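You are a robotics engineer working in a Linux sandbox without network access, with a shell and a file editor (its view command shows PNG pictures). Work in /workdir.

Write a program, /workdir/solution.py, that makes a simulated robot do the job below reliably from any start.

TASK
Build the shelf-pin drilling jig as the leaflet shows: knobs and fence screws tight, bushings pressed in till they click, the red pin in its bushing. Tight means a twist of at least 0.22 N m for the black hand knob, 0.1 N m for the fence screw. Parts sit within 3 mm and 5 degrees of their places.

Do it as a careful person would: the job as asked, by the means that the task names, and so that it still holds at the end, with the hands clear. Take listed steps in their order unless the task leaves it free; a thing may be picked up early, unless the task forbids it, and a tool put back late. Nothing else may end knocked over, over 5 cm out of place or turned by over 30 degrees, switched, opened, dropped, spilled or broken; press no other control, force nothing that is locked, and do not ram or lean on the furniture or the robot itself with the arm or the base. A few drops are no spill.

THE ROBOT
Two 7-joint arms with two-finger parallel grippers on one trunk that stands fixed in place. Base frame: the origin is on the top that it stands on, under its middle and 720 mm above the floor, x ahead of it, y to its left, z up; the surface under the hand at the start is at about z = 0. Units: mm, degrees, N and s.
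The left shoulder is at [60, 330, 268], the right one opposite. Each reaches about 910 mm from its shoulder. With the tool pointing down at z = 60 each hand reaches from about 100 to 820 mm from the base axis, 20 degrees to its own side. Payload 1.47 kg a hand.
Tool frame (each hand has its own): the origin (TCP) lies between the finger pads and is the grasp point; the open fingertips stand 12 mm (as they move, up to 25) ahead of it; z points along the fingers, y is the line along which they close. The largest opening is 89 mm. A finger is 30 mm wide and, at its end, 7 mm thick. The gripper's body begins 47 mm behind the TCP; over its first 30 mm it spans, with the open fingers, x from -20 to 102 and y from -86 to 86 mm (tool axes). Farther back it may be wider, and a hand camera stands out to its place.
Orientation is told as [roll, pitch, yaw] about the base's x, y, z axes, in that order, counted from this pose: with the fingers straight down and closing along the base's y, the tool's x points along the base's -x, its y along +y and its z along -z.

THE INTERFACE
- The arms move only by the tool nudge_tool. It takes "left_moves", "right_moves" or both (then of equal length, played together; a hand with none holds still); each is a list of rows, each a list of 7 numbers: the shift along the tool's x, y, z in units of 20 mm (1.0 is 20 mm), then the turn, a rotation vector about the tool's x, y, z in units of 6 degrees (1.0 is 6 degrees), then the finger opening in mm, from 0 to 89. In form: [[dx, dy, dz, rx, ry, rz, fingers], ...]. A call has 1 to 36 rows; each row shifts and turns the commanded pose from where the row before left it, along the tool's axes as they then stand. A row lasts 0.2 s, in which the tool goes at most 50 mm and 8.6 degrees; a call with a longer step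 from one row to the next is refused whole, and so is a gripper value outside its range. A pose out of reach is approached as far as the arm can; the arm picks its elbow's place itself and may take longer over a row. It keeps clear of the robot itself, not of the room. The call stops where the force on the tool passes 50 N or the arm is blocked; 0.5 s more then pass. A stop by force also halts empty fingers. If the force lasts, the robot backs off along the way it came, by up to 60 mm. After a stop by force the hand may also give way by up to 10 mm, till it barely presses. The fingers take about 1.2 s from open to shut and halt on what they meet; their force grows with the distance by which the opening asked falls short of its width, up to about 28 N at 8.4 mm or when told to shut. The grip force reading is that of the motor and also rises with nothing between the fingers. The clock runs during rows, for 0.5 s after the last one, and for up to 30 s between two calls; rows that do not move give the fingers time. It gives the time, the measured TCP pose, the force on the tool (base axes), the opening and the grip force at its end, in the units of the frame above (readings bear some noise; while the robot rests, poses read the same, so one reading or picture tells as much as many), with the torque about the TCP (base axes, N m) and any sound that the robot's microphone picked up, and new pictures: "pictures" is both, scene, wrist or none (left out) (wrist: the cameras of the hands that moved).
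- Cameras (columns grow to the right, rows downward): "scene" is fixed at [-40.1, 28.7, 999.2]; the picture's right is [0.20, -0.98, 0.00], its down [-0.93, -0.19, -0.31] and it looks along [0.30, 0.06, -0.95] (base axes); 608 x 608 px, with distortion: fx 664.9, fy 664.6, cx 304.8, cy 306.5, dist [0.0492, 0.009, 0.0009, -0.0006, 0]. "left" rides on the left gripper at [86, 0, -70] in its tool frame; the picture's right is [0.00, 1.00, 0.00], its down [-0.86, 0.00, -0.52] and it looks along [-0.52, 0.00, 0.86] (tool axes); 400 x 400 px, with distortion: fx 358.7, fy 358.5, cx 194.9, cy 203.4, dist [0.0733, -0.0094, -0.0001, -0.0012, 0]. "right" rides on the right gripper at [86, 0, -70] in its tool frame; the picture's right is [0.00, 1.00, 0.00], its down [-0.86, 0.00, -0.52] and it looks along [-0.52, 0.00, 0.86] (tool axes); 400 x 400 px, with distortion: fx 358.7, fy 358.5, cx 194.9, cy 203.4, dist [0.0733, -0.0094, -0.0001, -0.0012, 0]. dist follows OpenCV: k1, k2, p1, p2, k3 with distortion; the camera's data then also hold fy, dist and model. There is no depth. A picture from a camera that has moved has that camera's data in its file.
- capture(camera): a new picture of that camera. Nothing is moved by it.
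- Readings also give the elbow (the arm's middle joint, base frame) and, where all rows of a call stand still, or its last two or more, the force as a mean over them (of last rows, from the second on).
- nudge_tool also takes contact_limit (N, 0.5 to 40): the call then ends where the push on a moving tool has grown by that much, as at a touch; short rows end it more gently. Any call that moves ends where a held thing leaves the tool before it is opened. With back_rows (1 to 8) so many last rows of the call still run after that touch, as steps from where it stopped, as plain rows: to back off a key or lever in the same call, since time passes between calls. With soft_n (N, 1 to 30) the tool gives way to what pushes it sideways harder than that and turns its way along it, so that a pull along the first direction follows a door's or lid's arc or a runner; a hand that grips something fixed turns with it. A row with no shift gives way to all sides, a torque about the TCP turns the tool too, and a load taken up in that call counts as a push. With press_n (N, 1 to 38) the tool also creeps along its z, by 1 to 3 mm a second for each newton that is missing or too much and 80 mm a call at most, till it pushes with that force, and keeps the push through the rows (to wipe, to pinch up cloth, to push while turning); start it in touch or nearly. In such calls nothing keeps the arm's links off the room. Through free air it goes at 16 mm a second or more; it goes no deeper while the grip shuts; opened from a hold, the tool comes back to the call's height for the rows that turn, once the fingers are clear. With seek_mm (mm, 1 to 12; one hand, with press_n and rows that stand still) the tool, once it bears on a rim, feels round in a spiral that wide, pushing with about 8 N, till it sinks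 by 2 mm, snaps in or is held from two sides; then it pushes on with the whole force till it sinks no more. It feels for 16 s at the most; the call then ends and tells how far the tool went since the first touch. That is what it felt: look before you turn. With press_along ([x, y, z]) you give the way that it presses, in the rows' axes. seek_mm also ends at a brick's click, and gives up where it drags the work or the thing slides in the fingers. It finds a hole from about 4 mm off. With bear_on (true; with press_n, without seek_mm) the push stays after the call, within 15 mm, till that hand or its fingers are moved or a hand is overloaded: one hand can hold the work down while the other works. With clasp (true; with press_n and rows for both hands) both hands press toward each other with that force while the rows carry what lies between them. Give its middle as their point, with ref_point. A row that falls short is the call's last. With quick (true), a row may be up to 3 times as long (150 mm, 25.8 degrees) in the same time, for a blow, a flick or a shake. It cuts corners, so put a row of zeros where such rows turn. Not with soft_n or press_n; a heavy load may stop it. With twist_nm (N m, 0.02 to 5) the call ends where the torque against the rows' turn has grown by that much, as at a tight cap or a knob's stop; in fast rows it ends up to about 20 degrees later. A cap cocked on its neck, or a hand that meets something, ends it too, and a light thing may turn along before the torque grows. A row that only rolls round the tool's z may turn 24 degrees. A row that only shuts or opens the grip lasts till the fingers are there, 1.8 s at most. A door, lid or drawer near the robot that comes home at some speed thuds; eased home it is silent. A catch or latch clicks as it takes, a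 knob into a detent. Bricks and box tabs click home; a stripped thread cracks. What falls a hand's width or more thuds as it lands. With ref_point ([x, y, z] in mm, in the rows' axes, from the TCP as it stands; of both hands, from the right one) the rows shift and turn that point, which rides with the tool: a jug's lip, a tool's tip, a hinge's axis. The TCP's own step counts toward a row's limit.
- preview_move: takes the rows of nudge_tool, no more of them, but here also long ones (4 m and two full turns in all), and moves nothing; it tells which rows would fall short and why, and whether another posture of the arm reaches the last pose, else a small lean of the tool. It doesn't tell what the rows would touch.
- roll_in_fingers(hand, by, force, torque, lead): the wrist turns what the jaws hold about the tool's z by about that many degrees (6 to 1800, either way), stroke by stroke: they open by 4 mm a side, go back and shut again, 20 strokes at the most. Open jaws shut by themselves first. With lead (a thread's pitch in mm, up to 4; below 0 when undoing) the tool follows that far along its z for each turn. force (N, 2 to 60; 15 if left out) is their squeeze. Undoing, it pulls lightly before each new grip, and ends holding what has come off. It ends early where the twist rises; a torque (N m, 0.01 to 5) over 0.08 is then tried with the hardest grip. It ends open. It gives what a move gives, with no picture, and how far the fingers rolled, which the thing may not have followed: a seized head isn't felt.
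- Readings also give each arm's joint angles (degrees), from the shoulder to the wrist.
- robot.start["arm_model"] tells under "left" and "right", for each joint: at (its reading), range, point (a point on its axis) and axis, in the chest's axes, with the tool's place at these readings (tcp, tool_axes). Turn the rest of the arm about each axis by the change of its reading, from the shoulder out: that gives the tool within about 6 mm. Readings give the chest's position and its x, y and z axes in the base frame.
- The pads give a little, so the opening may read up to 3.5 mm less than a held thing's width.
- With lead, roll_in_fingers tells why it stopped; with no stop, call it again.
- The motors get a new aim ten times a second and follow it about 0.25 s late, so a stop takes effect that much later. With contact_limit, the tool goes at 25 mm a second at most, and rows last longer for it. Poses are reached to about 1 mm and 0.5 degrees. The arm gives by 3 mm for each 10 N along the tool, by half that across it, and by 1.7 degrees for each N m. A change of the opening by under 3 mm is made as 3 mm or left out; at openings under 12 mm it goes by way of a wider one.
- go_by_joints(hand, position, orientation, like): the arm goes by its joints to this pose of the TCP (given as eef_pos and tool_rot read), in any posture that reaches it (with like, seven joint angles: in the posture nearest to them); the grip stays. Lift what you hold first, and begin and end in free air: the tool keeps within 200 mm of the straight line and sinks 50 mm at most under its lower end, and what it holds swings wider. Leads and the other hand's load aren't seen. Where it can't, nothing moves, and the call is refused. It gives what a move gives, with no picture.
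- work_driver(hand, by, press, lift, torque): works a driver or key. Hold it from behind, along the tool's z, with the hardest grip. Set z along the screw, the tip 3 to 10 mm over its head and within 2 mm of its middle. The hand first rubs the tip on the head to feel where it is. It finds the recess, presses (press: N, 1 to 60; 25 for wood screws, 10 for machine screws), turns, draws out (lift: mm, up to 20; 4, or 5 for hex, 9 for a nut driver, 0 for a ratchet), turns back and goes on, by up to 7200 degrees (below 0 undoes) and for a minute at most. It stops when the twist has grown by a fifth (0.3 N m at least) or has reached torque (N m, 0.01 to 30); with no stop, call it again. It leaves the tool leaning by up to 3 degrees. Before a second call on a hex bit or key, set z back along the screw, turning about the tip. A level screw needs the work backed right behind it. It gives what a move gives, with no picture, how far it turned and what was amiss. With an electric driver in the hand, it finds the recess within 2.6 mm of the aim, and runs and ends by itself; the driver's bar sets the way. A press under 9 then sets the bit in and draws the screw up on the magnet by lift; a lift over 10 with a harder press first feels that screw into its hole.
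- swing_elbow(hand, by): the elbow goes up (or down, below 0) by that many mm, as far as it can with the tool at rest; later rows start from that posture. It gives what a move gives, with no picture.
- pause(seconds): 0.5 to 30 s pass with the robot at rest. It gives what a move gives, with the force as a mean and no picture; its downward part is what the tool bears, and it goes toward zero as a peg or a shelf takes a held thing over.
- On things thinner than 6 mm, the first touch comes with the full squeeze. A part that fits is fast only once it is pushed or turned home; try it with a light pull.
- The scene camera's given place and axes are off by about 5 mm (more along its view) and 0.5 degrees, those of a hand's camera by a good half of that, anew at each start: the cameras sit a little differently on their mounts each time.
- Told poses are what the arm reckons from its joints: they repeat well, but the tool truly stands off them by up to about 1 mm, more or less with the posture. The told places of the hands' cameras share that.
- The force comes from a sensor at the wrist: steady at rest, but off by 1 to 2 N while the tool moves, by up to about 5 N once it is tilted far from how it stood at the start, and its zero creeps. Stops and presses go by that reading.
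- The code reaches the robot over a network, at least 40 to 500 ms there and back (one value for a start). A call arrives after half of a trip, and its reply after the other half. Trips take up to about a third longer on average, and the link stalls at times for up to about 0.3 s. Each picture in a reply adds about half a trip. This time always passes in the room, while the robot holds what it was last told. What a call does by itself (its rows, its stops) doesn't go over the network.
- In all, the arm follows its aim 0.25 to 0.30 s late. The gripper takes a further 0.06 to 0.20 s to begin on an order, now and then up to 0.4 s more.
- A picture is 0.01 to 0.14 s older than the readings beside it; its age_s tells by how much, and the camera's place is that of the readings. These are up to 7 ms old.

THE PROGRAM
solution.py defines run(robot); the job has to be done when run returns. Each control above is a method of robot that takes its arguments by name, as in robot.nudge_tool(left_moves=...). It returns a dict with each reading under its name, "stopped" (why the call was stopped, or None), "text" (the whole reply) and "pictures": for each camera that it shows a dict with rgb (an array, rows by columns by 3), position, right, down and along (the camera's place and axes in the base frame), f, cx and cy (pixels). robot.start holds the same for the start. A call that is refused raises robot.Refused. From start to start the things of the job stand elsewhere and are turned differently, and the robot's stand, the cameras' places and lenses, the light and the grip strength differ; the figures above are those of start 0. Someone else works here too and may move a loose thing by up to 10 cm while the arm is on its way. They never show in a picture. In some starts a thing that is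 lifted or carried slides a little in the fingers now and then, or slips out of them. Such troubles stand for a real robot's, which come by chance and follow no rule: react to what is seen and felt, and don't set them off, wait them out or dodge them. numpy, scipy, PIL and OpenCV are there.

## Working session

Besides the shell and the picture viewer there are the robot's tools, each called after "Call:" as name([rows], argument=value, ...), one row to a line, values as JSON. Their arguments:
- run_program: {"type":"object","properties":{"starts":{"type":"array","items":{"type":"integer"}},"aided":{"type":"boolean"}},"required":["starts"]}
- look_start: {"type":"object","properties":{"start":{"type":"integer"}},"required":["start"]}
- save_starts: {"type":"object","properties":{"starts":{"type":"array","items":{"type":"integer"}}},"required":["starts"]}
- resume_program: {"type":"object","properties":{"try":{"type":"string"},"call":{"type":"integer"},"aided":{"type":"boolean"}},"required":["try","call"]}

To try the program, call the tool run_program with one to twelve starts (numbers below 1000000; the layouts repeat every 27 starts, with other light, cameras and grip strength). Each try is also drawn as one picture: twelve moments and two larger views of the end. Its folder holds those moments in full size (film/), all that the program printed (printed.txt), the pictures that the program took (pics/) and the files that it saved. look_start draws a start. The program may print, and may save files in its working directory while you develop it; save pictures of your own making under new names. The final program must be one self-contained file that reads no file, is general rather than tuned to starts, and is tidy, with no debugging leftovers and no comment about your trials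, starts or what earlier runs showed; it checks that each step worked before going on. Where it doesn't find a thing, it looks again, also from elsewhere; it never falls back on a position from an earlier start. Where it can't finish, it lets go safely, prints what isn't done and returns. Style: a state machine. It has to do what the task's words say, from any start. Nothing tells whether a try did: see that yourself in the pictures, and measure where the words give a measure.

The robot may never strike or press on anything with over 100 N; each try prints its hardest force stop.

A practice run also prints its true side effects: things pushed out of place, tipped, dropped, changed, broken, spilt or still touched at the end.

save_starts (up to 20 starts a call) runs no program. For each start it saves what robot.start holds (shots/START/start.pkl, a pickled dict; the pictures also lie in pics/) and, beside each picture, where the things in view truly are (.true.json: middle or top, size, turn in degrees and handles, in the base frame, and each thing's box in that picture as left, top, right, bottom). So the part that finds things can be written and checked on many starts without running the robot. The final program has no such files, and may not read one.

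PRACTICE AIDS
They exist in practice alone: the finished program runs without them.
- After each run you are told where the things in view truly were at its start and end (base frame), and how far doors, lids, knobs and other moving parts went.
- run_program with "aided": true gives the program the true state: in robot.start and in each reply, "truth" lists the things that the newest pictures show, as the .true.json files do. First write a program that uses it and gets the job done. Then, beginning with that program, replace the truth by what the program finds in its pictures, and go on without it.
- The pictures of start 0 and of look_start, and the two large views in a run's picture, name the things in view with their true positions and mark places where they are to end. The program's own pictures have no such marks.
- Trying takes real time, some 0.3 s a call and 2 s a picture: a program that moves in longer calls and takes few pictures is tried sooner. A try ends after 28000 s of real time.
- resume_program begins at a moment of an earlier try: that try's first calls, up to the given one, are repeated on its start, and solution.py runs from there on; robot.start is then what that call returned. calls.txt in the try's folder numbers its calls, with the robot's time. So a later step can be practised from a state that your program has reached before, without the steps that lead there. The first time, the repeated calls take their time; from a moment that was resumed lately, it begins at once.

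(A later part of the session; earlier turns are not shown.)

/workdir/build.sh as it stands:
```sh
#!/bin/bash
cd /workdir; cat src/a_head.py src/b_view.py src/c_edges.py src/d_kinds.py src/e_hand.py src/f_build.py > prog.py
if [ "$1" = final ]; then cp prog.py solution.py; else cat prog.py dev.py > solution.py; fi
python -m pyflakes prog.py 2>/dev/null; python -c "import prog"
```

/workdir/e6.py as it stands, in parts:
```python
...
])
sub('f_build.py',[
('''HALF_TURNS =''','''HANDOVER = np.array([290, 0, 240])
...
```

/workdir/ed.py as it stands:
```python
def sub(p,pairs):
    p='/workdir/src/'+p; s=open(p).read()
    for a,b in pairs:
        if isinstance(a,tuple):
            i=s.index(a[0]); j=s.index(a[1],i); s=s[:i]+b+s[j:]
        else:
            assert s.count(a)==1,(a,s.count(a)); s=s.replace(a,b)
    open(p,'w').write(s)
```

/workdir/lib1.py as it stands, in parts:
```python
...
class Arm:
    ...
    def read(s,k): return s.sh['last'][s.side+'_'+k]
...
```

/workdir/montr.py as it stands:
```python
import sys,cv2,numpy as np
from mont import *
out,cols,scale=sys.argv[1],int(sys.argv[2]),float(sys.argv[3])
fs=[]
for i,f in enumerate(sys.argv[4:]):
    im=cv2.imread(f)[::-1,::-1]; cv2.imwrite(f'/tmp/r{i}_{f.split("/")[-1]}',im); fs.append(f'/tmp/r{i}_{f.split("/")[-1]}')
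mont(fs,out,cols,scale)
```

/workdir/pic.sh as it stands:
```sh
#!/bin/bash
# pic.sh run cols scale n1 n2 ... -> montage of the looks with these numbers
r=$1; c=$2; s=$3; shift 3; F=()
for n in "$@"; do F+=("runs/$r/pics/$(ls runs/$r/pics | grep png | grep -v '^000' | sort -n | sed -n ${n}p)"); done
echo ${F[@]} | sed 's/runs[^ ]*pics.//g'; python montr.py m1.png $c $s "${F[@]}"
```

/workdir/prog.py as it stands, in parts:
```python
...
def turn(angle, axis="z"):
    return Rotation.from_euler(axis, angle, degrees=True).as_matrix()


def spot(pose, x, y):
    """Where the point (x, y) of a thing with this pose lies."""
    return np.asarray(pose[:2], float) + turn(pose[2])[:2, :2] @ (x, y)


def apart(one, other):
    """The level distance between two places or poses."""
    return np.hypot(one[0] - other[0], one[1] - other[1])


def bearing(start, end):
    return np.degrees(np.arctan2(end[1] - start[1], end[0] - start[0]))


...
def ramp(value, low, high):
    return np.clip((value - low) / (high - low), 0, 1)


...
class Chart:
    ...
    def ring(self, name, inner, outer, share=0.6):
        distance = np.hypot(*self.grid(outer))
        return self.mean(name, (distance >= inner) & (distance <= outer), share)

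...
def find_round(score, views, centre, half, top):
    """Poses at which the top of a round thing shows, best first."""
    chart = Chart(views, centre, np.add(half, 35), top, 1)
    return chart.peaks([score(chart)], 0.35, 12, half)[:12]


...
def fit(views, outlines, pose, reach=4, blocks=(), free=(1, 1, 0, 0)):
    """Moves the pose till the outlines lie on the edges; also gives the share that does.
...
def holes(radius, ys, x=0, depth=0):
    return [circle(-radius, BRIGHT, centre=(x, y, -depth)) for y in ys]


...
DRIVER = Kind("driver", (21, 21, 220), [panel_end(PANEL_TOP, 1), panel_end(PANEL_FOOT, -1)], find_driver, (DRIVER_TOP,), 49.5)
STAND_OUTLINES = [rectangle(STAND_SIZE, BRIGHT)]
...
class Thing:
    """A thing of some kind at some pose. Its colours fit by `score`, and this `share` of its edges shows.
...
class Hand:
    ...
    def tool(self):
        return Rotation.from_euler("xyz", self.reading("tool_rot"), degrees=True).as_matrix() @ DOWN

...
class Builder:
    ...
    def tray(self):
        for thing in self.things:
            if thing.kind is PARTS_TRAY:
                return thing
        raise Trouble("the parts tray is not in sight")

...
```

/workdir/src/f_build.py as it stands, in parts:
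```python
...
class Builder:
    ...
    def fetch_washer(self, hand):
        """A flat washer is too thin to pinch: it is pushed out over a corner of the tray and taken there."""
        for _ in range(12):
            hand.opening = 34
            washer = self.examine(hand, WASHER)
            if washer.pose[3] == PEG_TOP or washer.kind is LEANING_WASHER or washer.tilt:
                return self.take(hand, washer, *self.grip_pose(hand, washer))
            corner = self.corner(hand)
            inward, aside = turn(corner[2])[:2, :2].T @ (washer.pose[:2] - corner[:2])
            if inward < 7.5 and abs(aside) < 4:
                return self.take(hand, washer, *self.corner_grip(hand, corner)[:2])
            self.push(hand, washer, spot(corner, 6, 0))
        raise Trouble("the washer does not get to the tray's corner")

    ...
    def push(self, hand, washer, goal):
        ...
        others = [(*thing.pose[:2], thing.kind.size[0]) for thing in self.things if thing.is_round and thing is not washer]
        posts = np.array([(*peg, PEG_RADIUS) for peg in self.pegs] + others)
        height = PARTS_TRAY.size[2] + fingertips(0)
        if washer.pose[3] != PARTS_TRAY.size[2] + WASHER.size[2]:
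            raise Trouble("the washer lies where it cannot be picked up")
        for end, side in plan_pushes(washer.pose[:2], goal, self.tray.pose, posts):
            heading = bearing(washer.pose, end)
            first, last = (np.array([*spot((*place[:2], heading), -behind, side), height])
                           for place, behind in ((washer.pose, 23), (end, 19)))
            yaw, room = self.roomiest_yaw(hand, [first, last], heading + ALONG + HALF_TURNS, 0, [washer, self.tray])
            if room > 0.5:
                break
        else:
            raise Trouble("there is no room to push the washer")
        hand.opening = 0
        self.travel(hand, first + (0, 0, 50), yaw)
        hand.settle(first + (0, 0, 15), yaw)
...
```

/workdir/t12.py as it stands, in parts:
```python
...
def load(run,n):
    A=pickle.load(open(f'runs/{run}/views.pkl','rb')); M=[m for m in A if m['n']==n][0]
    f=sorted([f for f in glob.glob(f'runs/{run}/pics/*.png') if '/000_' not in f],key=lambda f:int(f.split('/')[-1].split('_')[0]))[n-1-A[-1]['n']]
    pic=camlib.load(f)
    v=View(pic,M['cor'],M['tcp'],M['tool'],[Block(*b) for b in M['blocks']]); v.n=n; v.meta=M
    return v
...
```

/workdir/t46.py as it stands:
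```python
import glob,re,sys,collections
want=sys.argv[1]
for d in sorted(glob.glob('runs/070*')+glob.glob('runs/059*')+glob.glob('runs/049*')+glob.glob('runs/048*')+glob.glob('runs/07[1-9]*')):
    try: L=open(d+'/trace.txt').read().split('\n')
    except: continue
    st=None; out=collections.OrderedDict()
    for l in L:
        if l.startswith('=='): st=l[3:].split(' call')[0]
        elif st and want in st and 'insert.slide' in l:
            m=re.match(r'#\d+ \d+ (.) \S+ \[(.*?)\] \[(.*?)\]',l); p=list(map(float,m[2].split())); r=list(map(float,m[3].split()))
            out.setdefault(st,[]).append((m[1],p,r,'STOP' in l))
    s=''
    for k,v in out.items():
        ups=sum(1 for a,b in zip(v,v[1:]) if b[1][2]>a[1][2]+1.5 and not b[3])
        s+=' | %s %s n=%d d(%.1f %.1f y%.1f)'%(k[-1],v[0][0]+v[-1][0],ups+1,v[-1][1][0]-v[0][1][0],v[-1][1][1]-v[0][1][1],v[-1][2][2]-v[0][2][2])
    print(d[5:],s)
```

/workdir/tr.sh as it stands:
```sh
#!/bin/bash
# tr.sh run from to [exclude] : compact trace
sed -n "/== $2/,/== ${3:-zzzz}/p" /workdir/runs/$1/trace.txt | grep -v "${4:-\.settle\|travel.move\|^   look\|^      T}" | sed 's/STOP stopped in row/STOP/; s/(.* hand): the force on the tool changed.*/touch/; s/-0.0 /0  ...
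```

Call:
resume_program(try="070_start409", call=123)

```text
start 409: the program ran to its end; ended at 1190 s after 460 calls; force stops 0; side effects: none; picture: runs/071_start409/film.png
truly, at the start (base frame, mm): jig base middle [220.0, 10.0, 37.0], turned -90.0 degrees; guide bar middle [332.0, -21.0, 9.0], turned -95.0 degrees; jig fence middle [397.0, 8.0, 10.0], turned -86.0 degrees; jig spacer middle [308.0, 206.0, 10.0], turned -101.0 degrees; fender washer middle [204.0, -215.0, 29.0], turned -90.0 degrees; jig spacer middle [309.0, 282.0, 10.0], turned -89.0 degrees; fender washer middle [204.0, -274.0, 29.0], turned -89.0 degrees; index pin middle [256.0, -295.0, 26.0], turned -90.0 degrees; drill bushing middle [204.0, 315.0, 21.0], turned -90.0 degrees; drill bushing middle [204.0, 265.0, 21.0], turned -90.0 degrees; drill bushing middle [204.0, 215.0, 21.0], turned -90.0 degrees; drill bushing middle [256.0, 315.0, 21.0], turned -90.0 degrees; drill bushing middle [256.0, 265.0, 21.0], turned -90.0 degrees; drill bushing middle [256.0, 215.0, 21.0], turned -90.0 degrees; black hand knob middle [406.0, 203.0, 11.0], turned -104.0 degrees; fence screw middle [256.0, -195.0, 21.0], turned -90.0 degrees
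truly, at the end (base frame, mm): jig base middle [220.0, 10.0, 37.0], turned -90.0 degrees; guide bar middle [198.0, 79.0, 67.0], turned -90.0 degrees; jig fence middle [397.0, 8.0, 10.0], turned -86.0 degrees; jig spacer middle [197.0, 136.0, 28.0], turned -20.0 degrees; fender washer middle [204.0, -215.0, 29.0], turned -90.0 degrees; jig spacer middle [198.0, -115.0, 28.0], turned -18.0 degrees; fender washer middle [204.0, -274.0, 29.0], turned -89.0 degrees; index pin middle [256.0, -295.0, 26.0], turned -90.0 degrees; drill bushing middle [204.0, 315.0, 21.0], turned -90.0 degrees; drill bushing middle [204.0, 265.0, 21.0], turned -90.0 degrees; drill bushing middle [204.0, 215.0, 21.0], turned -90.0 degrees; drill bushing middle [256.0, 315.0, 21.0], turned -90.0 degrees; drill bushing middle [256.0, 265.0, 21.0], turned -90.0 degrees; drill bushing middle [256.0, 215.0, 21.0], turned -90.0 degrees; black hand knob middle [406.0, 203.0, 11.0], turned -104.0 degrees; fence screw middle [256.0, -195.0, 21.0], turned -90.0 degrees
fit guide bar 1: the guide bar is not on its seat
fit guide bar 1: the guide bar is not where it was
fit guide bar 1: no guide bar is in sight
fit guide bar 1: the guide bar is not where it was
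fit guide bar 1: the guide bar is not where it was
fit guide bar 1: no guide bar is in sight
fit guide bar 1: the guide bar is not where it was
fit guide bar 1: the guide bar is not where it was
fit guide bar 1: no guide bar is in sight
fit guide bar 1: the guide bar is not where it was
fit guide bar 1: the guide bar is not where it was
fit guide bar 1: no guide bar is in sight
Not done: "fit guide bar 1" and all that follows it.
calls 583 t 1190.2 cpu 174
```

```bash
cd /workdir; ./build.sh; ./pic.sh 070_start409 3 1 39 40 41 59 60 61; cat t12.py | head -30; cat > t47.py <<'EOF'
import glob,re,numpy as np
from prog import *
for d in sorted(glob.glob('runs/070*')+glob.glob('runs/059*')+glob.glob('runs/049*')+glob.glob('runs/048*')):
    L=open(d+'/trace.txt').read().split('\n'); tray=None; out=[]
    for l in L:
        m=re.match(r'   fit parts tray/examine \[.*?\] \[(.*?)\] d \[.*?\] (.*)',l)
        if m and float(m[2])>0.6: tray=np.array(list(map(float,m[1].split())))
        m=re.match(r'   find washer \[\d+, \d+\] \[([-\d. ]*)\] ',l)
        if m and tray is not None:
            p=np.array(list(map(float,m[1].split())))
            if p[3]==20:
                c=min([(*spot(tray,-45,-s*72.5),tray[2]+45*s) for s in (1,-1)],key=lambda c:apart(c,p))
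                out.append('(%.1f %.1f)'%tuple(turn(c[2])[:2,:2].T@(p[:2]-c[:2])))
    if out: print(d[5:],np.round(tray[:3],1),len(out),*out[-4:])
EOF
python t47.py
```

```text
161_right.png 166_right.png 169_right.png 346_left.png 354_left.png 357_left.png
import pickle,json,glob,sys,cv2,numpy as np
from prog import *
import camlib
def load(run,n):
    A=pickle.load(open(f'runs/{run}/views.pkl','rb')); M=[m for m in A if m['n']==n][0]
    f=sorted([f for f in glob.glob(f'runs/{run}/pics/*.png') if '/000_' not in f],key=lambda f:int(f.split('/')[-1].split('_')[0]))[n-1-A[-1]['n']]
    pic=camlib.load(f)
    v=View(pic,M['cor'],M['tcp'],M['tool'],[Block(*b) for b in M['blocks']]); v.n=n; v.meta=M
    return v
if __name__=='__main__':
    ims=[]
    for run,n in (('022_start40',34),('022_start40',33),('022_start31',46)):
        v=load(run,n)
        ys,zs=np.meshgrid(np.arange(-50,50,0.2),np.arange(-25,32,0.2))
        P=v.tcp+np.stack([0*ys+15,ys,zs],-1)@v.tool.T
        im=(np.clip(v.sample(v.rgb,P),0,1)**0.55*255).astype(np.uint8).copy()
        for y in range(-50,50,10): cv2.line(im,((y+50)*5,0),((y+50)*5,8),(255,255,0),1); cv2.putText(im,str(y),((y+50)*5,18),0,0.35,(255,255,0))
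        for z in range(-20,32,10): cv2.line(im,(0,(z+25)*5),(500,(z+25)*5),(255,0,0),1); cv2.putText(im,str(z),(2,(z+25)*5-2),0,0.35,(255,255,0))
        ims.append(im); print(v.meta['width'])
    cv2.imwrite('m1.png',np.hstack(ims)[...,::-1])
048_start163 [ 2.797e+02 -1.947e+02 -1.000e-01] 8 (35.8 -19.1) (21.4 9.6) (18.1 -4.1) (7.2 0.0)
048_start168 [ 2.787e+02 -1.927e+02  2.000e-01] 4 (28.8 5.5) (23.4 10.1) (18.5 -3.7) (7.3 -0.7)
048_start169 [ 279.6 -195.     0.3] 6 (34.0 -18.6) (20.1 2.6) (17.7 -2.4) (5.8 0.3)
048_start171 [ 2.792e+02 -1.943e+02  2.000e-01] 4 (21.1 0.6) (7.4 0.9) (17.6 -0.9) (7.3 -0.1)
048_start174 [ 278.9 -196.2   -0. ] 3 (18.7 2.2) (17.7 -3.0) (6.6 -0.2)
049_start191 [ 277.6 -194.     0.3] 6 (35.9 -21.5) (18.7 4.9) (17.2 -2.9) (7.0 -0.5)
049_start192 [ 279.3 -196.2    0. ] 9 (37.8 -20.0) (23.7 9.8) (19.1 -4.4) (6.8 -0.1)
049_start199 [ 279.4 -194.7    0. ] 2 (17.5 -1.0) (6.5 -0.1)
049_start204 [ 2.794e+02 -1.968e+02  1.000e-01] 6 (34.3 -19.7) (20.2 4.1) (18.4 -2.2) (6.4 -0.1)
049_start206 [ 279.4 -194.6    0.3] 4 (21.5 -1.4) (6.6 -0.6) (18.7 0.2) (7.2 0.4)
059_start290 [ 276.7 -195.1    0.7] 5 (57.7 -3.0) (23.6 -11.3) (17.2 -4.3) (7.0 -0.3)
059_start291 [ 2.783e+02 -1.953e+02  2.000e-01] 11 (7.9 0.0) (7.8 -0.3) (7.8 0.0) (6.9 -0.2)
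059_start292 [ 279.3 -195.     0.4] 5 (8.0 0.5) (10.4 0.3) (13.5 -2.5) (7.5 0.4)
059_start293 [ 2.798e+02 -1.966e+02  2.000e-01] 6 (39.1 -23.1) (23.4 9.5) (17.7 -2.9) (7.4 -0.7)
059_start294 [ 2.787e+02 -1.965e+02 -1.000e-01] 10 (59.2 -6.2) (25.4 -11.6) (17.3 -4.5) (7.1 -1.0)
059_start295 [ 2.774e+02 -1.964e+02  1.000e-01] 6 (38.2 -25.6) (19.0 4.9) (17.9 -2.1) (6.3 -0.2)
059_start296 [ 279.6 -196.3   -0. ] 6 (38.4 -23.9) (25.8 -3.9) (18.7 -4.0) (7.5 0.2)
070_start400 [ 2.797e+02 -1.953e+02  1.000e-01] 2 (20.5 -1.3) (6.1 0.5)
070_start401 [ 2.789e+02 -1.956e+02  2.000e-01] 6 (38.2 -24.0) (26.5 -4.1) (17.9 -3.1) (7.4 -0.7)
070_start402 [ 2.790e+02 -1.971e+02  1.000e-01] 11 (19.5 2.9) (17.8 -2.9) (7.8 -0.9) (7.3 -0.8)
070_start403 [ 279.3 -194.3   -0. ] 7 (25.6 -2.6) (18.8 -3.0) (7.7 -1.3) (7.5 -1.4)
070_start404 [ 280.  -195.8   -0.3] 6 (37.8 -23.7) (18.9 5.4) (17.6 -3.4) (6.4 -0.8)
070_start406 [ 279.9 -196.1   -0. ] 9 (21.7 -7.9) (18.8 -5.2) (7.6 -1.2) (7.5 -1.1)
070_start407 [ 2.789e+02 -1.960e+02 -2.000e-01] 20 (7.7 -0.3) (7.6 -0.3) (7.6 -0.3) (7.0 -0.6)
070_start408 [ 2.796e+02 -1.957e+02 -1.000e-01] 4 (16.1 -2.0) (6.8 -0.5) (20.8 0.3) (7.0 0.5)
070_start410 [ 2.790e+02 -1.969e+02 -1.000e-01] 6 (39.2 -25.6) (19.7 5.8) (18.2 -3.4) (7.3 -0.8)
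070_start411 [ 279.7 -195.2    0.3] 4 (29.1 5.6) (23.6 10.1) (18.8 -2.6) (6.1 -0.3)
```

View /workdir/m1.png

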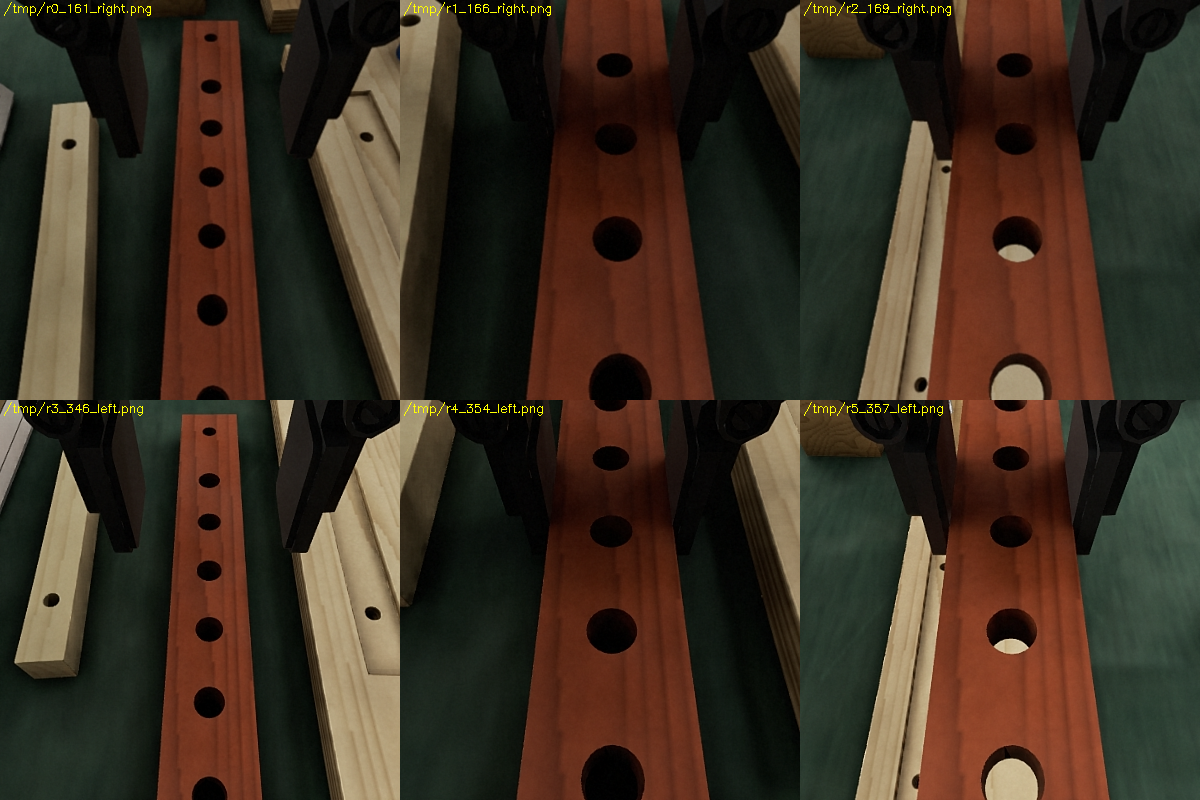

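```bash
cd /workdir; python - <<'EOF'
from ed import sub
sub('f_build.py',[("((washer.pose, 23), (end, 19))","((washer.pose, 23), (end, 18))"),("if inward < 7.5 and abs(aside) < 4:","if inward < 8 and abs(aside) < 4:")])
EOF
X='\.settle\|travel.move\|^   look\|^      T\|settle.move\|take_posture'
W=135 ./tr.sh 070_start402 "take the driver" "withdraw" "$X" | sed 's/J\[[^]]*\]//; s/ in row//' | awk '/insert.slide/ && !/STOP/{next} {print}' | grep -v "fit sight_jig\|^\.\.\.\|^$" | cut -c1-125 | awk '/fit held/{if(h++%3)next} {print}' | grep -v "^ *X\|^time\|^left\|^right" | tail -62
```

```text
#935 2115 r drive_screw.slide [289.4 -11.6 250.1] y-90.9 F[0.6 0.1 -4.2] w 42.0   
== put the driver back call 935 t 2114.9
   fit held [170] [404.35 -203.01 -0.03 319.79] d [0.04 -0.00 -0.01] 0.48
   fit held [170] [403.78 -196.22 -40.42 70.00] d [-0.26 6.46 4.45] 0.10
   fit held [170] [404.94 -197.40 0.22 70.00] d [0.90 5.28 30.08] 0.93
   fit held [170] [404.95 -197.40 0.24 70.00] d [0.91 5.28 0.10] 0.93
   fit held [170] [404.95 -197.40 0.24 70.00] d [0.91 5.28 -14.90] 0.93
   fit held [170] [398.61 -198.92 38.46 70.00] d [-5.43 3.76 -6.67] 0.10
#943 2129 r insert.slide [404.4 -195.8 264.1] y-89.6 F[0.3 0.4 -3.2] w 42.0   STOP 16 touch
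#950 2139 r insert.slide [405.1 -195.9 264.2] y-89.6 F[0.4 0.4 -3.4] w 42.0   STOP 7 touch
#957 2149 r insert.slide [403.0 -193.2 264.3] y-89.6 F[0.4 0 -3.2] w 42.0   STOP 8 touch
#964 2159 r insert.slide [401.7 -195.4 266.4] y-89.6 F[0.6 0.1 -3.0] w 42.0   STOP 4 touch
#971 2169 r insert.slide [402.4 -196.0 266.4] y-90.1 F[0.6 0.2 -3.0] w 42.0   STOP 8 touch
#978 2179 r insert.slide [403.9 -194.9 266.3] y-89.6 F[0.4 0.4 -3.4] w 42.0   STOP 7 touch
#985 2189 r insert.slide [406.9 -197.5 266.2] y-90.0 F[0.8 0.1 -2.8] w 42.0   STOP 8 touch
#992 2199 r insert.slide [404.9 -194.4 266.4] y-90.0 F[0.7 0.2 -2.9] w 42.0   STOP 7 touch
#999 2209 r insert.slide [403.6 -194.2 266.4] y-89.6 F[0.3 0.4 -3.3] w 42.0   STOP 8 touch
#1006 2219 r insert.slide [401.6 -195.7 266.4] y-89.6 F[0.7 0.2 -3.3] w 42.0   STOP 6 touch
#1012 2229 r insert.slide [402.8 -196.9 261.2] [0.1 -0.6 -89.5] F[0.9 -0.7 -3.1] w 42.0   STOP 13 touch
#1013 2230 r insert.slide [404.2 -197.2 260.8] [-0.3 -0.6 -89.6] F[0.6 -0.9 -2.4] w 42.0   STOP 3 touch
#1020 2241 r insert.slide [405.9 -197.8 264.4] y-90.2 F[0.4 -0.7 -2.6] w 42.0   STOP 8 touch
#1027 2250 r insert.slide [407.0 -195.2 266.3] y-89.7 F[0.4 0.3 -3.0] w 42.0   STOP 5 touch
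!! put the driver back Trouble('the driver does not go in')
== put the driver back call 1028 t 2251.6
   fit held [171] [402.68 -203.61 0.05 322.49] d [0.15 -0.00 0.06] 1.00
   fit held [171] [402.80 -203.26 0.02 323.10] d [0.27 0.35 0.03] 1.00
   fit held [171] [407.67 -197.56 -19.88 70.00] d [3.63 5.12 9.99] 0.11
   fit held [171] [404.81 -197.63 0.24 70.00] d [0.77 5.05 15.10] 0.93
   fit held [171] [404.81 -197.63 0.23 70.00] d [0.77 5.05 -14.90] 0.93
   fit held [171] [404.81 -197.63 0.24 70.00] d [0.77 5.05 -29.90] 0.93
#1036 2264 r insert.slide [405.1 -194.9 266.3] y-89.6 F[0.6 0 -3.3] w 42.0   STOP 17 touch
#1043 2275 r insert.slide [406.6 -196.0 266.4] y-89.7 F[0.7 0.4 -3.1] w 42.0   STOP 7 touch
#1050 2284 r insert.slide [404.9 -195.0 266.2] y-89.7 F[0.6 0.4 -3.4] w 42.0   STOP 7 touch
#1057 2294 r insert.slide [404.4 -196.0 266.2] y-89.7 F[0.8 0.1 -3.1] w 42.0   STOP 8 touch
#1064 2304 r insert.slide [405.2 -194.9 266.5] y-90.2 F[0.5 0.2 -3.3] w 42.0   STOP 7 touch
#1071 2315 r insert.slide [405.5 -196.0 264.8] [-0.2 -0.6 -89.7] F[0 -0.3 -3.5] w 42.0   STOP 9 touch
#1078 2325 r insert.slide [405.4 -196.2 266.4] y-89.7 F[0.3 0.3 -3.3] w 42.0   STOP 9 touch
#1084 2334 r insert.slide [406.0 -193.9 266.3] y-89.7 F[0.7 0.1 -3.3] w 42.0   STOP 8 touch
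#1088 2340 r insert.slide [404.2 -193.6 266.2] y-89.7 F[0.6 0.5 -3.6] w 42.0   STOP 7 touch
#1095 2350 r insert.slide [404.2 -196.1 266.5] y-89.7 F[0.6 0.4 -3.2] w 42.0   STOP 7 touch
#1099 2357 r insert.slide [403.7 -197.1 264.9] y-90.2 F[0.2 -0.2 -4.1] w 42.0   STOP 10 touch
#1106 2369 r insert.slide [406.0 -199.2 261.4] y-89.7 F[0.4 -0.3 -3.4] w 42.0   STOP 13 touch
#1107 2372 r insert.slide [406.2 -198.1 238.2] [-0.2 -0.7 -89.8] F[0.5 -2.0 -3.2] w 42.0   STOP 10 touch
!! put the driver back Trouble('the driver does not go into its stand')
== put the driver back call 1107 t 2371.7
   fit held [172] [403.05 -203.97 0.46 323.64] d [0.14 0.00 0.07] 1.00
   fit held [172] [403.07 -204.34 0.47 323.18] d [0.15 -0.37 0.08] 1.00
   fit held [172] [399.30 -195.83 -40.39 70.00] d [-4.74 6.85 4.48] 0.11
   fit held [172] [404.99 -197.72 0.27 70.00] d [0.96 4.96 15.14] 0.93
   fit held [172] [404.99 -197.72 0.27 70.00] d [0.95 4.96 0.13] 0.93
   fit held [172] [402.60 -201.79 26.27 70.00] d [-1.43 0.89 -3.87] 0.08
   fit held [172] [401.06 -196.07 30.34 70.00] d [-2.98 6.61 -14.79] 0.08
#1115 2385 r insert.slide [405.7 -195.6 266.2] y-89.8 F[0.2 0.1 -3.0] w 42.0   STOP 16 touch
#1122 2395 r insert.slide [406.2 -196.9 266.4] y-89.9 F[0.7 0 -3.0] w 42.0   STOP 8 touch
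#1129 2404 r insert.slide [403.3 -194.1 266.2] y-89.4 F[0.7 0.1 -3.4] w 42.0   STOP 6 touch
#1136 2415 r insert.slide [405.1 -195.5 266.3] y-89.9 F[0.6 0.5 -3.1] w 42.0   STOP 8 touch
#1143 2426 r insert.slide [403.3 -197.8 261.0] y-89.3 F[0.1 -1.2 -3.6] w 42.0   STOP 12 touch
#1144 2431 r insert.slide [403.8 -198.2 204.0] [0.4 -1.0 -89.5] F[1.3 -2.4 -6.0] w 42.0   STOP 21 touch
#1145 2433 r let_go.grip [404.3 -197.0 206.0] y-89.5 w 67.7   
#1146 2434 r let_go.slide [403.8 -197.4 226.0] y-89.5 F[0.7 0.1 -1.3] w 67.7   
#1147 2436 r let_go.slide [403.4 -197.8 319.5] y-89.5 F[0.5 0.2 -1.0] w 67.7   
== withdraw call 1147 t 2436.0
```

```bash
cd /workdir; X='\.settle\|travel.move\|^   look\|^      T\|settle.move\|take_posture'
W=135 ./tr.sh 070_start402 "take the driver" "put the driver" "$X" | sed 's/J\[[^]]*\]//; s/ in row//' | grep -v "fit sight_jig\|^\.\.\.\|^$" | grep "^#\|^ *fi\|^==\|^!!" | cut -c1-125 | head -40; python t46.py "driver back" | grep 070; cat > t48.py <<'EOF'
import pickle,glob,numpy as np
for d in sorted(glob.glob('runs/070*')):
    V=[m for m in pickle.load(open(d+'/views.pkl','rb')) if m['load'] and m['load'][0]=='driver']
    print(d[5:],*[f"{m['n']}:{np.round(m['load'][1],1)}" for m in V], open(d+'/trace.txt').read().count('drive_screw.slide')//3)
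EOF
python t48.py
```

```text
== take the driver call 906 t 2003.2
   find driver [166, 167] [403.9 -202.9 0.3 226.0] 1.00*0.94
#912 2018 r pinch.slide [404.5 -201.7 200.1] y-89.8 w 67.9   
#913 2021 r pinch.grip [404.4 -201.7 200.2] y-89.8 w 42.0   
#914 2026 r lift.slide [404.3 -201.9 290.7] y-89.9 F[0.5 0.3 -4.2] w 42.0   
== drive screw 1 call 914 t 2026.2
   fit held [168] [294.73 125.48 -2.12 324.04] d [-0.01 0.00 -0.11] 1.00
   fit held [168] [294.73 125.48 -2.13 324.04] d [-0.02 0.00 -0.11] 1.00
   fit held [168] [294.79 125.48 -2.03 318.53] d [0.05 -0.00 -0.02] 0.48
   fit held [168] [294.74 126.10 -2.12 324.70] d [-0.01 0.62 -0.11] 1.00
   fit held [168] [295.21 125.48 -1.71 324.70] d [0.47 0.00 0.30] 1.00
#921 2041 r drive_screw.slide [295.9 128.5 235.1] y-92.5 F[0.3 0.4 -3.0] w 42.0   STOP 18 touch
#922 2042 r drive_screw.slide [295.8 128.3 241.9] y-92.5 F[0.4 -0.2 -3.9] w 42.0   
#923 2067 r run.drive_screw [294.9 126.7 229.0] y-90.9 F[1.0 0.4 -6.2] Tz0.11 w 42.0  click STOP the twist has grown
#924 2069 r drive_screw.slide [294.4 126.5 249.7] y-91.1 F[0.3 0 -3.9] w 42.0   
== drive screw 2 call 924 t 2069.3
   fit held [169] [291.92 -13.46 -2.11 325.50] d [-0.00 0.00 0.00] 1.00
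   fit held [169] [291.92 -13.46 -2.12 325.50] d [-0.00 0.00 -0.01] 1.00
   fit held [169] [291.94 -13.46 -2.12 319.77] d [0.02 -0.00 -0.01] 0.48
   fit held [169] [291.93 -13.00 -2.11 326.00] d [0.00 0.46 0.00] 1.00
   fit held [169] [292.26 -13.49 -1.73 326.00] d [0.33 -0.03 0.38] 1.00
#932 2084 r drive_screw.slide [290.6 -12.9 235.3] y-92.2 F[0.4 0.8 -3.2] w 42.0   STOP 19 touch
#933 2086 r drive_screw.slide [290.3 -12.7 242.1] y-92.2 F[0.6 0 -4.0] w 42.0   
#934 2113 r run.drive_screw [288.7 -11.6 229.2] y-90.7 F[0.6 0.5 -6.6] Tz0.10 w 42.0  click STOP the twist has grown
#935 2115 r drive_screw.slide [289.4 -11.6 250.1] y-90.9 F[0.6 0.1 -4.2] w 42.0   
== put the driver back call 935 t 2114.9
070_start400  | k rr n=1 d(0.2 0.3 y0.0)
070_start401  | k rr n=1 d(0.2 0.0 y0.0)
070_start402  | k rr n=29 d(-0.6 -2.4 y0.1)
070_start403  | k rr n=1 d(-0.2 0.8 y0.1)
070_start404  | k rr n=1 d(0.0 0.4 y0.0)
070_start405  | k rr n=1 d(0.4 0.3 y0.0)
070_start406  | k rr n=1 d(-0.1 0.0 y-0.3)
070_start407  | k rr n=1 d(0.2 0.4 y0.0)
070_start408  | k rr n=1 d(-0.7 0.7 y0.0)
070_start409  | k rr n=1 d(0.2 0.0 y0.0)
070_start410  | k rr n=1 d(-0.4 -0.4 y0.0)
070_start411  | k rr n=1 d(0.5 0.0 y0.0)
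070_start400 108:[ -0.3  -0.  -24.6] 109:[ -0.3  -0.  -24.6] 110:[ -0.3  -0.  -24.6] 2
070_start401 132:[ -0.3  -0.  -24.6] 133:[  0.1   1.2 -24.6] 134:[ -0.2   1.1 -24.6] 2
070_start402 168:[ -0.1  -0.  -25.3] 169:[ -0.8   1.4 -25.3] 170:[ -0.6   1.4 -25.3] 171:[ -0.8   1.2 -23.2] 172:[ -1.1  -0.2 -23.2] 2
070_start403 114:[ -0.3   0.  -24.4] 115:[  0.4   1.4 -24.4] 116:[  0.1   1.5 -24.4] 2
070_start404 113:[  0.1   0.  -24.6] 114:[  0.3   1.2 -24.6] 115:[  0.2   1.6 -24.6] 2
070_start405 103:[ -0.5   0.  -24.1] 104:[ -0.9   1.1 -24.1] 105:[ -0.7   0.7 -24.1] 2
070_start406 135:[  0.1   0.  -24.6] 136:[  0.2   0.8 -24.6] 137:[ -0.2   0.7 -24.6] 2
070_start407 153:[ -0.2  -0.  -24.8] 154:[  0.9   0.9 -24.8] 155:[  1.2   0.5 -24.8] 2
070_start408 109:[  0.3  -0.  -24.1] 110:[  0.4   1.1 -24.1] 111:[  0.5   1.2 -24.1] 2
070_start409 121:[  0.2   0.  -24.1] 122:[ -0.7  -2.8 -24.1] 123:[ -0.7  -2.2 -24.1] 2
070_start410 112:[ -0.3  -0.  -26.9] 113:[  0.    0.7 -26.9] 114:[  0.1   0.6 -26.9] 2
070_start411 108:[  0.3   0.  -27. ] 109:[  0.    1.2 -27. ] 110:[ -0.2   1.2 -27. ] 2
```

```bash
cd /workdir; for d in runs/070*; do echo "${d:5} $(grep 'find driver \[[0-9]*, [0-9]*\] ' $d/trace.txt | tail -1 | cut -c25-52) $(sed -n '/== put the driver back/,$p' $d/trace.txt | grep 'fit held.* 70.00\]' | sort -k12 -n | awk '{if($NF>b){b=$NF;l=$0}}END{print l}' | cut -c18-48) $(sed -n '/== put the driver back/,$p' $d/trace.txt | grep 'let_go.grip' | cut -d' ' -f5-7)"; done; ./pic.sh 070_start402 4 0.9 166 167 170 172 >/dev/null; cp m1.png m2.png; python - <<'EOF'
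import cv2,glob
print(sorted(glob.glob('/workdir/runs/070_start402/film/*'))[-3:])
EOF
```

```text
070_start400 ] [404.7 -201.3 0.2 226.0] 0  [405.91 -201.45 0.11 70.00] d  [405.7 -201.0 217.5]
070_start401 ] [404.0 -201.5 -0.1 226.0]   [405.22 -201.63 0.16 70.00] d  [404.2 -202.0 201.1]
070_start402 ] [403.9 -202.9 0.3 226.0] 1  [404.94 -197.40 0.22 70.00] d  [404.3 -197.0 206.0]
070_start403 ] [404.3 -200.6 0.0 226.0] 1  [405.53 -200.70 0.01 70.00] d  [404.6 -202.6 201.6]
070_start404 ] [404.5 -202.0 -0.4 226.0]   [405.58 -202.05 0.05 70.00] d  [403.5 -201.9 201.6]
070_start405 ] [403.2 -200.9 -0.1 226.0]   [404.60 -200.88 -0.19 70.00] d [405.1 -200.7 202.0]
070_start406 ] [404.8 -202.5 0.1 226.0] 1  [406.03 -202.78 -0.15 70.00] d [405.7 -202.6 201.4]
070_start407 ] [403.3 -202.3 -0.3 226.0]   [404.88 -202.57 -0.15 70.00] d [404.8 -202.6 201.7]
070_start408 ] [404.3 -201.9 -0.1 226.0]   [405.47 -202.13 -0.07 70.00] d [404.0 -202.7 201.6]
070_start409 ] [361.4 -245.8 30.0 226.0]   [354.14 -251.41 0.26 70.00] d  [355.9 -249.2 202.5]
070_start410 ] [403.9 -202.8 0.0 226.0] 0  [405.15 -202.67 -0.01 70.00] d [404.3 -200.6 199.0]
070_start411 ] [405.1 -201.5 0.4 226.0] 1  [406.23 -201.57 0.33 70.00] d  [402.8 -201.5 198.6]
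['/workdir/runs/070_start402/film/09_1657s.png', '/workdir/runs/070_start402/film/10_2041s.png', '/workdir/runs/070_start402/film/11_2440s.png']
```

View /workdir/m2.png

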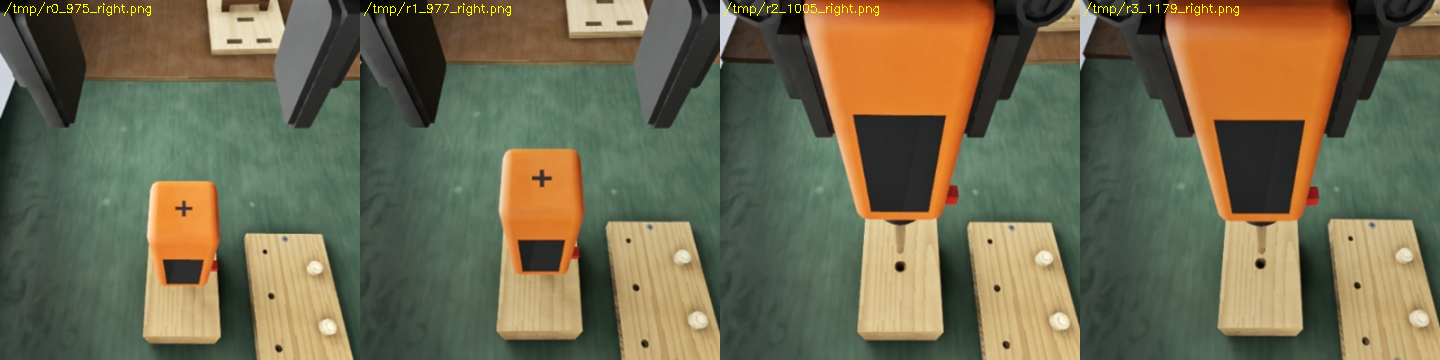

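```bash
cd /workdir; ./build.sh; cat > t49.py <<'EOF'
import pickle,glob,numpy as np,t12,re
from prog import *
np.set_printoptions(precision=1,suppress=True)
for d in sorted(glob.glob('runs/070*')+glob.glob('runs/059*')):
    run=d[5:]
    V=[m for m in pickle.load(open(d+'/views.pkl','rb')) if m['load'] and m['load'][0]=='driver' and 'back' in m['state']]
    if not V: continue
    m=V[0]; v=t12.load(run,m['n']); o=v.tcp
    blocks=Thing(DRIVER,(o[0],o[1],bearing((0,0),-v.tool[:2,0])+m['load'][2],o[2]-m['load'][1][2])).blocks
    G=[(*o[:2],skew,70) for skew in range(-45,46,15)]
    st,sh=max((fit([v],STAND_OUTLINES,g,r,blocks,(1,1,1,0)) for g in G for r in (6,12)),key=lambda p:p[1])
    out=[]
    for rad in (3.5,4,4.5):
        R=[fit([v],holes(rad,[0]),(*spot(st,0,y),*st[2:]),3) for y in (0,-5,5)]
        p,q=max(R,key=lambda p:p[1]); out.append(f'{p[:2]-st[:2]} {q:.2f}')
    print(run,st[:3],'%.2f'%sh,*out)
EOF
python t49.py
```

```text
059_start247 [ 353.6 -251.9    0. ] 0.88 [-0.6 -2.3] 0.44 [ 1.  -0.5] 0.38 [ 0.3 -1.1] 0.61
059_start290 [ 403.4 -202.2    0.6] 1.00 [-1.   0.8] 0.69 [-0.  -1.9] 0.38 [ 0.2 -0.6] 0.33
059_start292 [ 405.7 -201.4    0.3] 1.00 [-0.3  1.2] 0.62 [0.6 1.1] 0.69 [0.7 0. ] 0.72
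059_start293 [ 406.1 -202.6    0.1] 1.00 [0.3 1.1] 0.62 [0.6 0.5] 0.50 [ 0.9 -0.7] 0.78
059_start294 [ 404.5 -203.2   -0. ] 1.00 [0.4 1.5] 0.69 [0.5 1. ] 0.50 [ 0.8 -0.3] 0.67
059_start295 [ 403.9 -202.7   -0.1] 1.00 [-0.1 -2.4] 0.38 [0.3 0.6] 0.31 [ 0.1 -0.4] 0.11
059_start296 [ 405.6 -202.5    0.1] 1.00 [0.2 1.2] 0.44 [ 1.1 -0.1] 0.44 [ 1.  -0.5] 0.72
070_start400 [ 405.9 -201.5    0.1] 1.00 [0.1 1.2] 0.50 [0.6 0.9] 0.62 [ 0.6 -0.8] 0.44
070_start401 [ 405.2 -201.6    0.2] 1.00 [-0.2  0.8] 0.69 [0.7 0.9] 0.62 [ 1.  -0.3] 0.72
070_start402 [ 405.  -197.4    0.3] 0.93 [ 0.6 -4.4] 0.56 [ 0.7 -4.9] 0.56 [ 1.  -6.1] 0.67
070_start403 [ 405.5 -200.7    0. ] 1.00 [-0.4 -2.3] 0.50 [0.6 1. ] 0.62 [ 0.5 -0.3] 0.61
070_start404 [ 405.6 -202.1    0. ] 1.00 [-0.2  1.6] 0.50 [0.9 1.1] 0.50 [ 0.2 -0.3] 0.33
070_start405 [ 404.6 -200.9   -0.2] 1.00 [0.1 1.1] 0.62 [0.5 0.8] 0.62 [ 0.9 -0.3] 0.83
070_start406 [ 406.  -202.8   -0.1] 0.98 [0.8 1.3] 0.38 [0.4 0.3] 0.31 [ 0.2 -0.5] 0.56
070_start407 [ 404.9 -202.6   -0.2] 1.00 [0.9 1.1] 0.44 [1.3 0.4] 0.44 [ 0.5 -0.4] 0.72
070_start408 [ 405.5 -202.1   -0.1] 1.00 [0.  1.3] 0.56 [ 0.  -1.7] 0.38 [ 0.8 -0.5] 0.56
070_start409 [ 354.1 -251.4    0.3] 0.93 [-0.6 -2.5] 0.44 [0.7 0.9] 0.44 [ 0.3 -0.6] 0.50
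070_start410 [ 405.2 -202.7    0. ] 1.00 [-0.  -2.3] 0.44 [1.1 0.4] 0.44 [ 0.7 -0.6] 0.83
070_start411 [ 406.2 -201.6    0.4] 1.00 [ 0.2 -2.1] 0.31 [ 0.5 -0. ] 0.25 [ 0.4 -0.6] 0.78
```

```bash
cd /workdir; cat > t49b.py <<'EOF'
exec(open('t49.py').read().split("    out=[]")[0].replace("for d in","def hole_score(chart):\n    return ramp(chart.ring('light', 6.5, 10, 0.4) - chart.ring('light', 0, 4), 0, 2)\nfor d in")+"""
    R=find_round(hole_score,[v],st[:2],10,70)
    r2=max((fit([v],STAND_OUTLINES,g,r,blocks,(1,1,1,0)) for g in G for r in (2,)),key=lambda p:p[1])
    print(run,st[:3],'%.2f'%sh,[(np.array(p[:2])-st[:2],round(float(q),2)) for p,q in R],r2[0][:2]-st[:2],'%.2f'%r2[1])
""")
EOF
python t49b.py
```

```text
059_start247 [ 353.6 -251.9    0. ] 0.88 [(array([0., 0.]), 0.87)] [-0.  0.] 0.88
059_start290 [ 403.4 -202.2    0.6] 1.00 [(array([0., 0.]), 0.84)] [-0. -0.] 1.00
059_start292 [ 405.7 -201.4    0.3] 1.00 [(array([1., 0.]), 0.89)] [0. 0.] 1.00
059_start293 [ 406.1 -202.6    0.1] 1.00 [(array([ 1., -1.]), 0.79)] [ 0. -0.] 1.00
059_start294 [ 404.5 -203.2   -0. ] 1.00 [(array([1., 0.]), 0.85)] [-0. -0.] 1.00
059_start295 [ 403.9 -202.7   -0.1] 1.00 [(array([0., 0.]), 0.77)] [-0. -0.] 1.00
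059_start296 [ 405.6 -202.5    0.1] 1.00 [(array([1., 0.]), 0.79)] [ 0. -0.] 1.00
070_start400 [ 405.9 -201.5    0.1] 1.00 [(array([1., 0.]), 0.83)] [-0.  0.] 1.00
070_start401 [ 405.2 -201.6    0.2] 1.00 [(array([1., 0.]), 0.94)] [ 0. -0.] 1.00
070_start402 [ 405.  -197.4    0.3] 0.93 [(array([ 1., -6.]), 0.8)] [ 0.  -5.6] 0.98
070_start403 [ 405.5 -200.7    0. ] 1.00 [(array([1., 0.]), 0.79)] [-0.  0.] 1.00
070_start404 [ 405.6 -202.1    0. ] 1.00 [(array([0., 0.]), 0.89)] [0. 0.] 1.00
070_start405 [ 404.6 -200.9   -0.2] 1.00 [(array([1., 0.]), 0.89)] [ 0. -0.] 1.00
070_start406 [ 406.  -202.8   -0.1] 0.98 [(array([0., 0.]), 0.73)] [0. 0.] 0.98
070_start407 [ 404.9 -202.6   -0.2] 1.00 [(array([0., 0.]), 0.83)] [-0.  0.] 1.00
070_start408 [ 405.5 -202.1   -0.1] 1.00 [(array([1., 0.]), 0.87)] [-0.  0.] 1.00
070_start409 [ 354.1 -251.4    0.3] 0.93 [(array([0., 0.]), 0.88)] [5.6 5.2] 0.27
070_start410 [ 405.2 -202.7    0. ] 1.00 [(array([1., 0.]), 0.75)] [-0.  0.] 1.00
070_start411 [ 406.2 -201.6    0.4] 1.00 [(array([1., 0.]), 0.72)] [-0. -0.] 1.00
```

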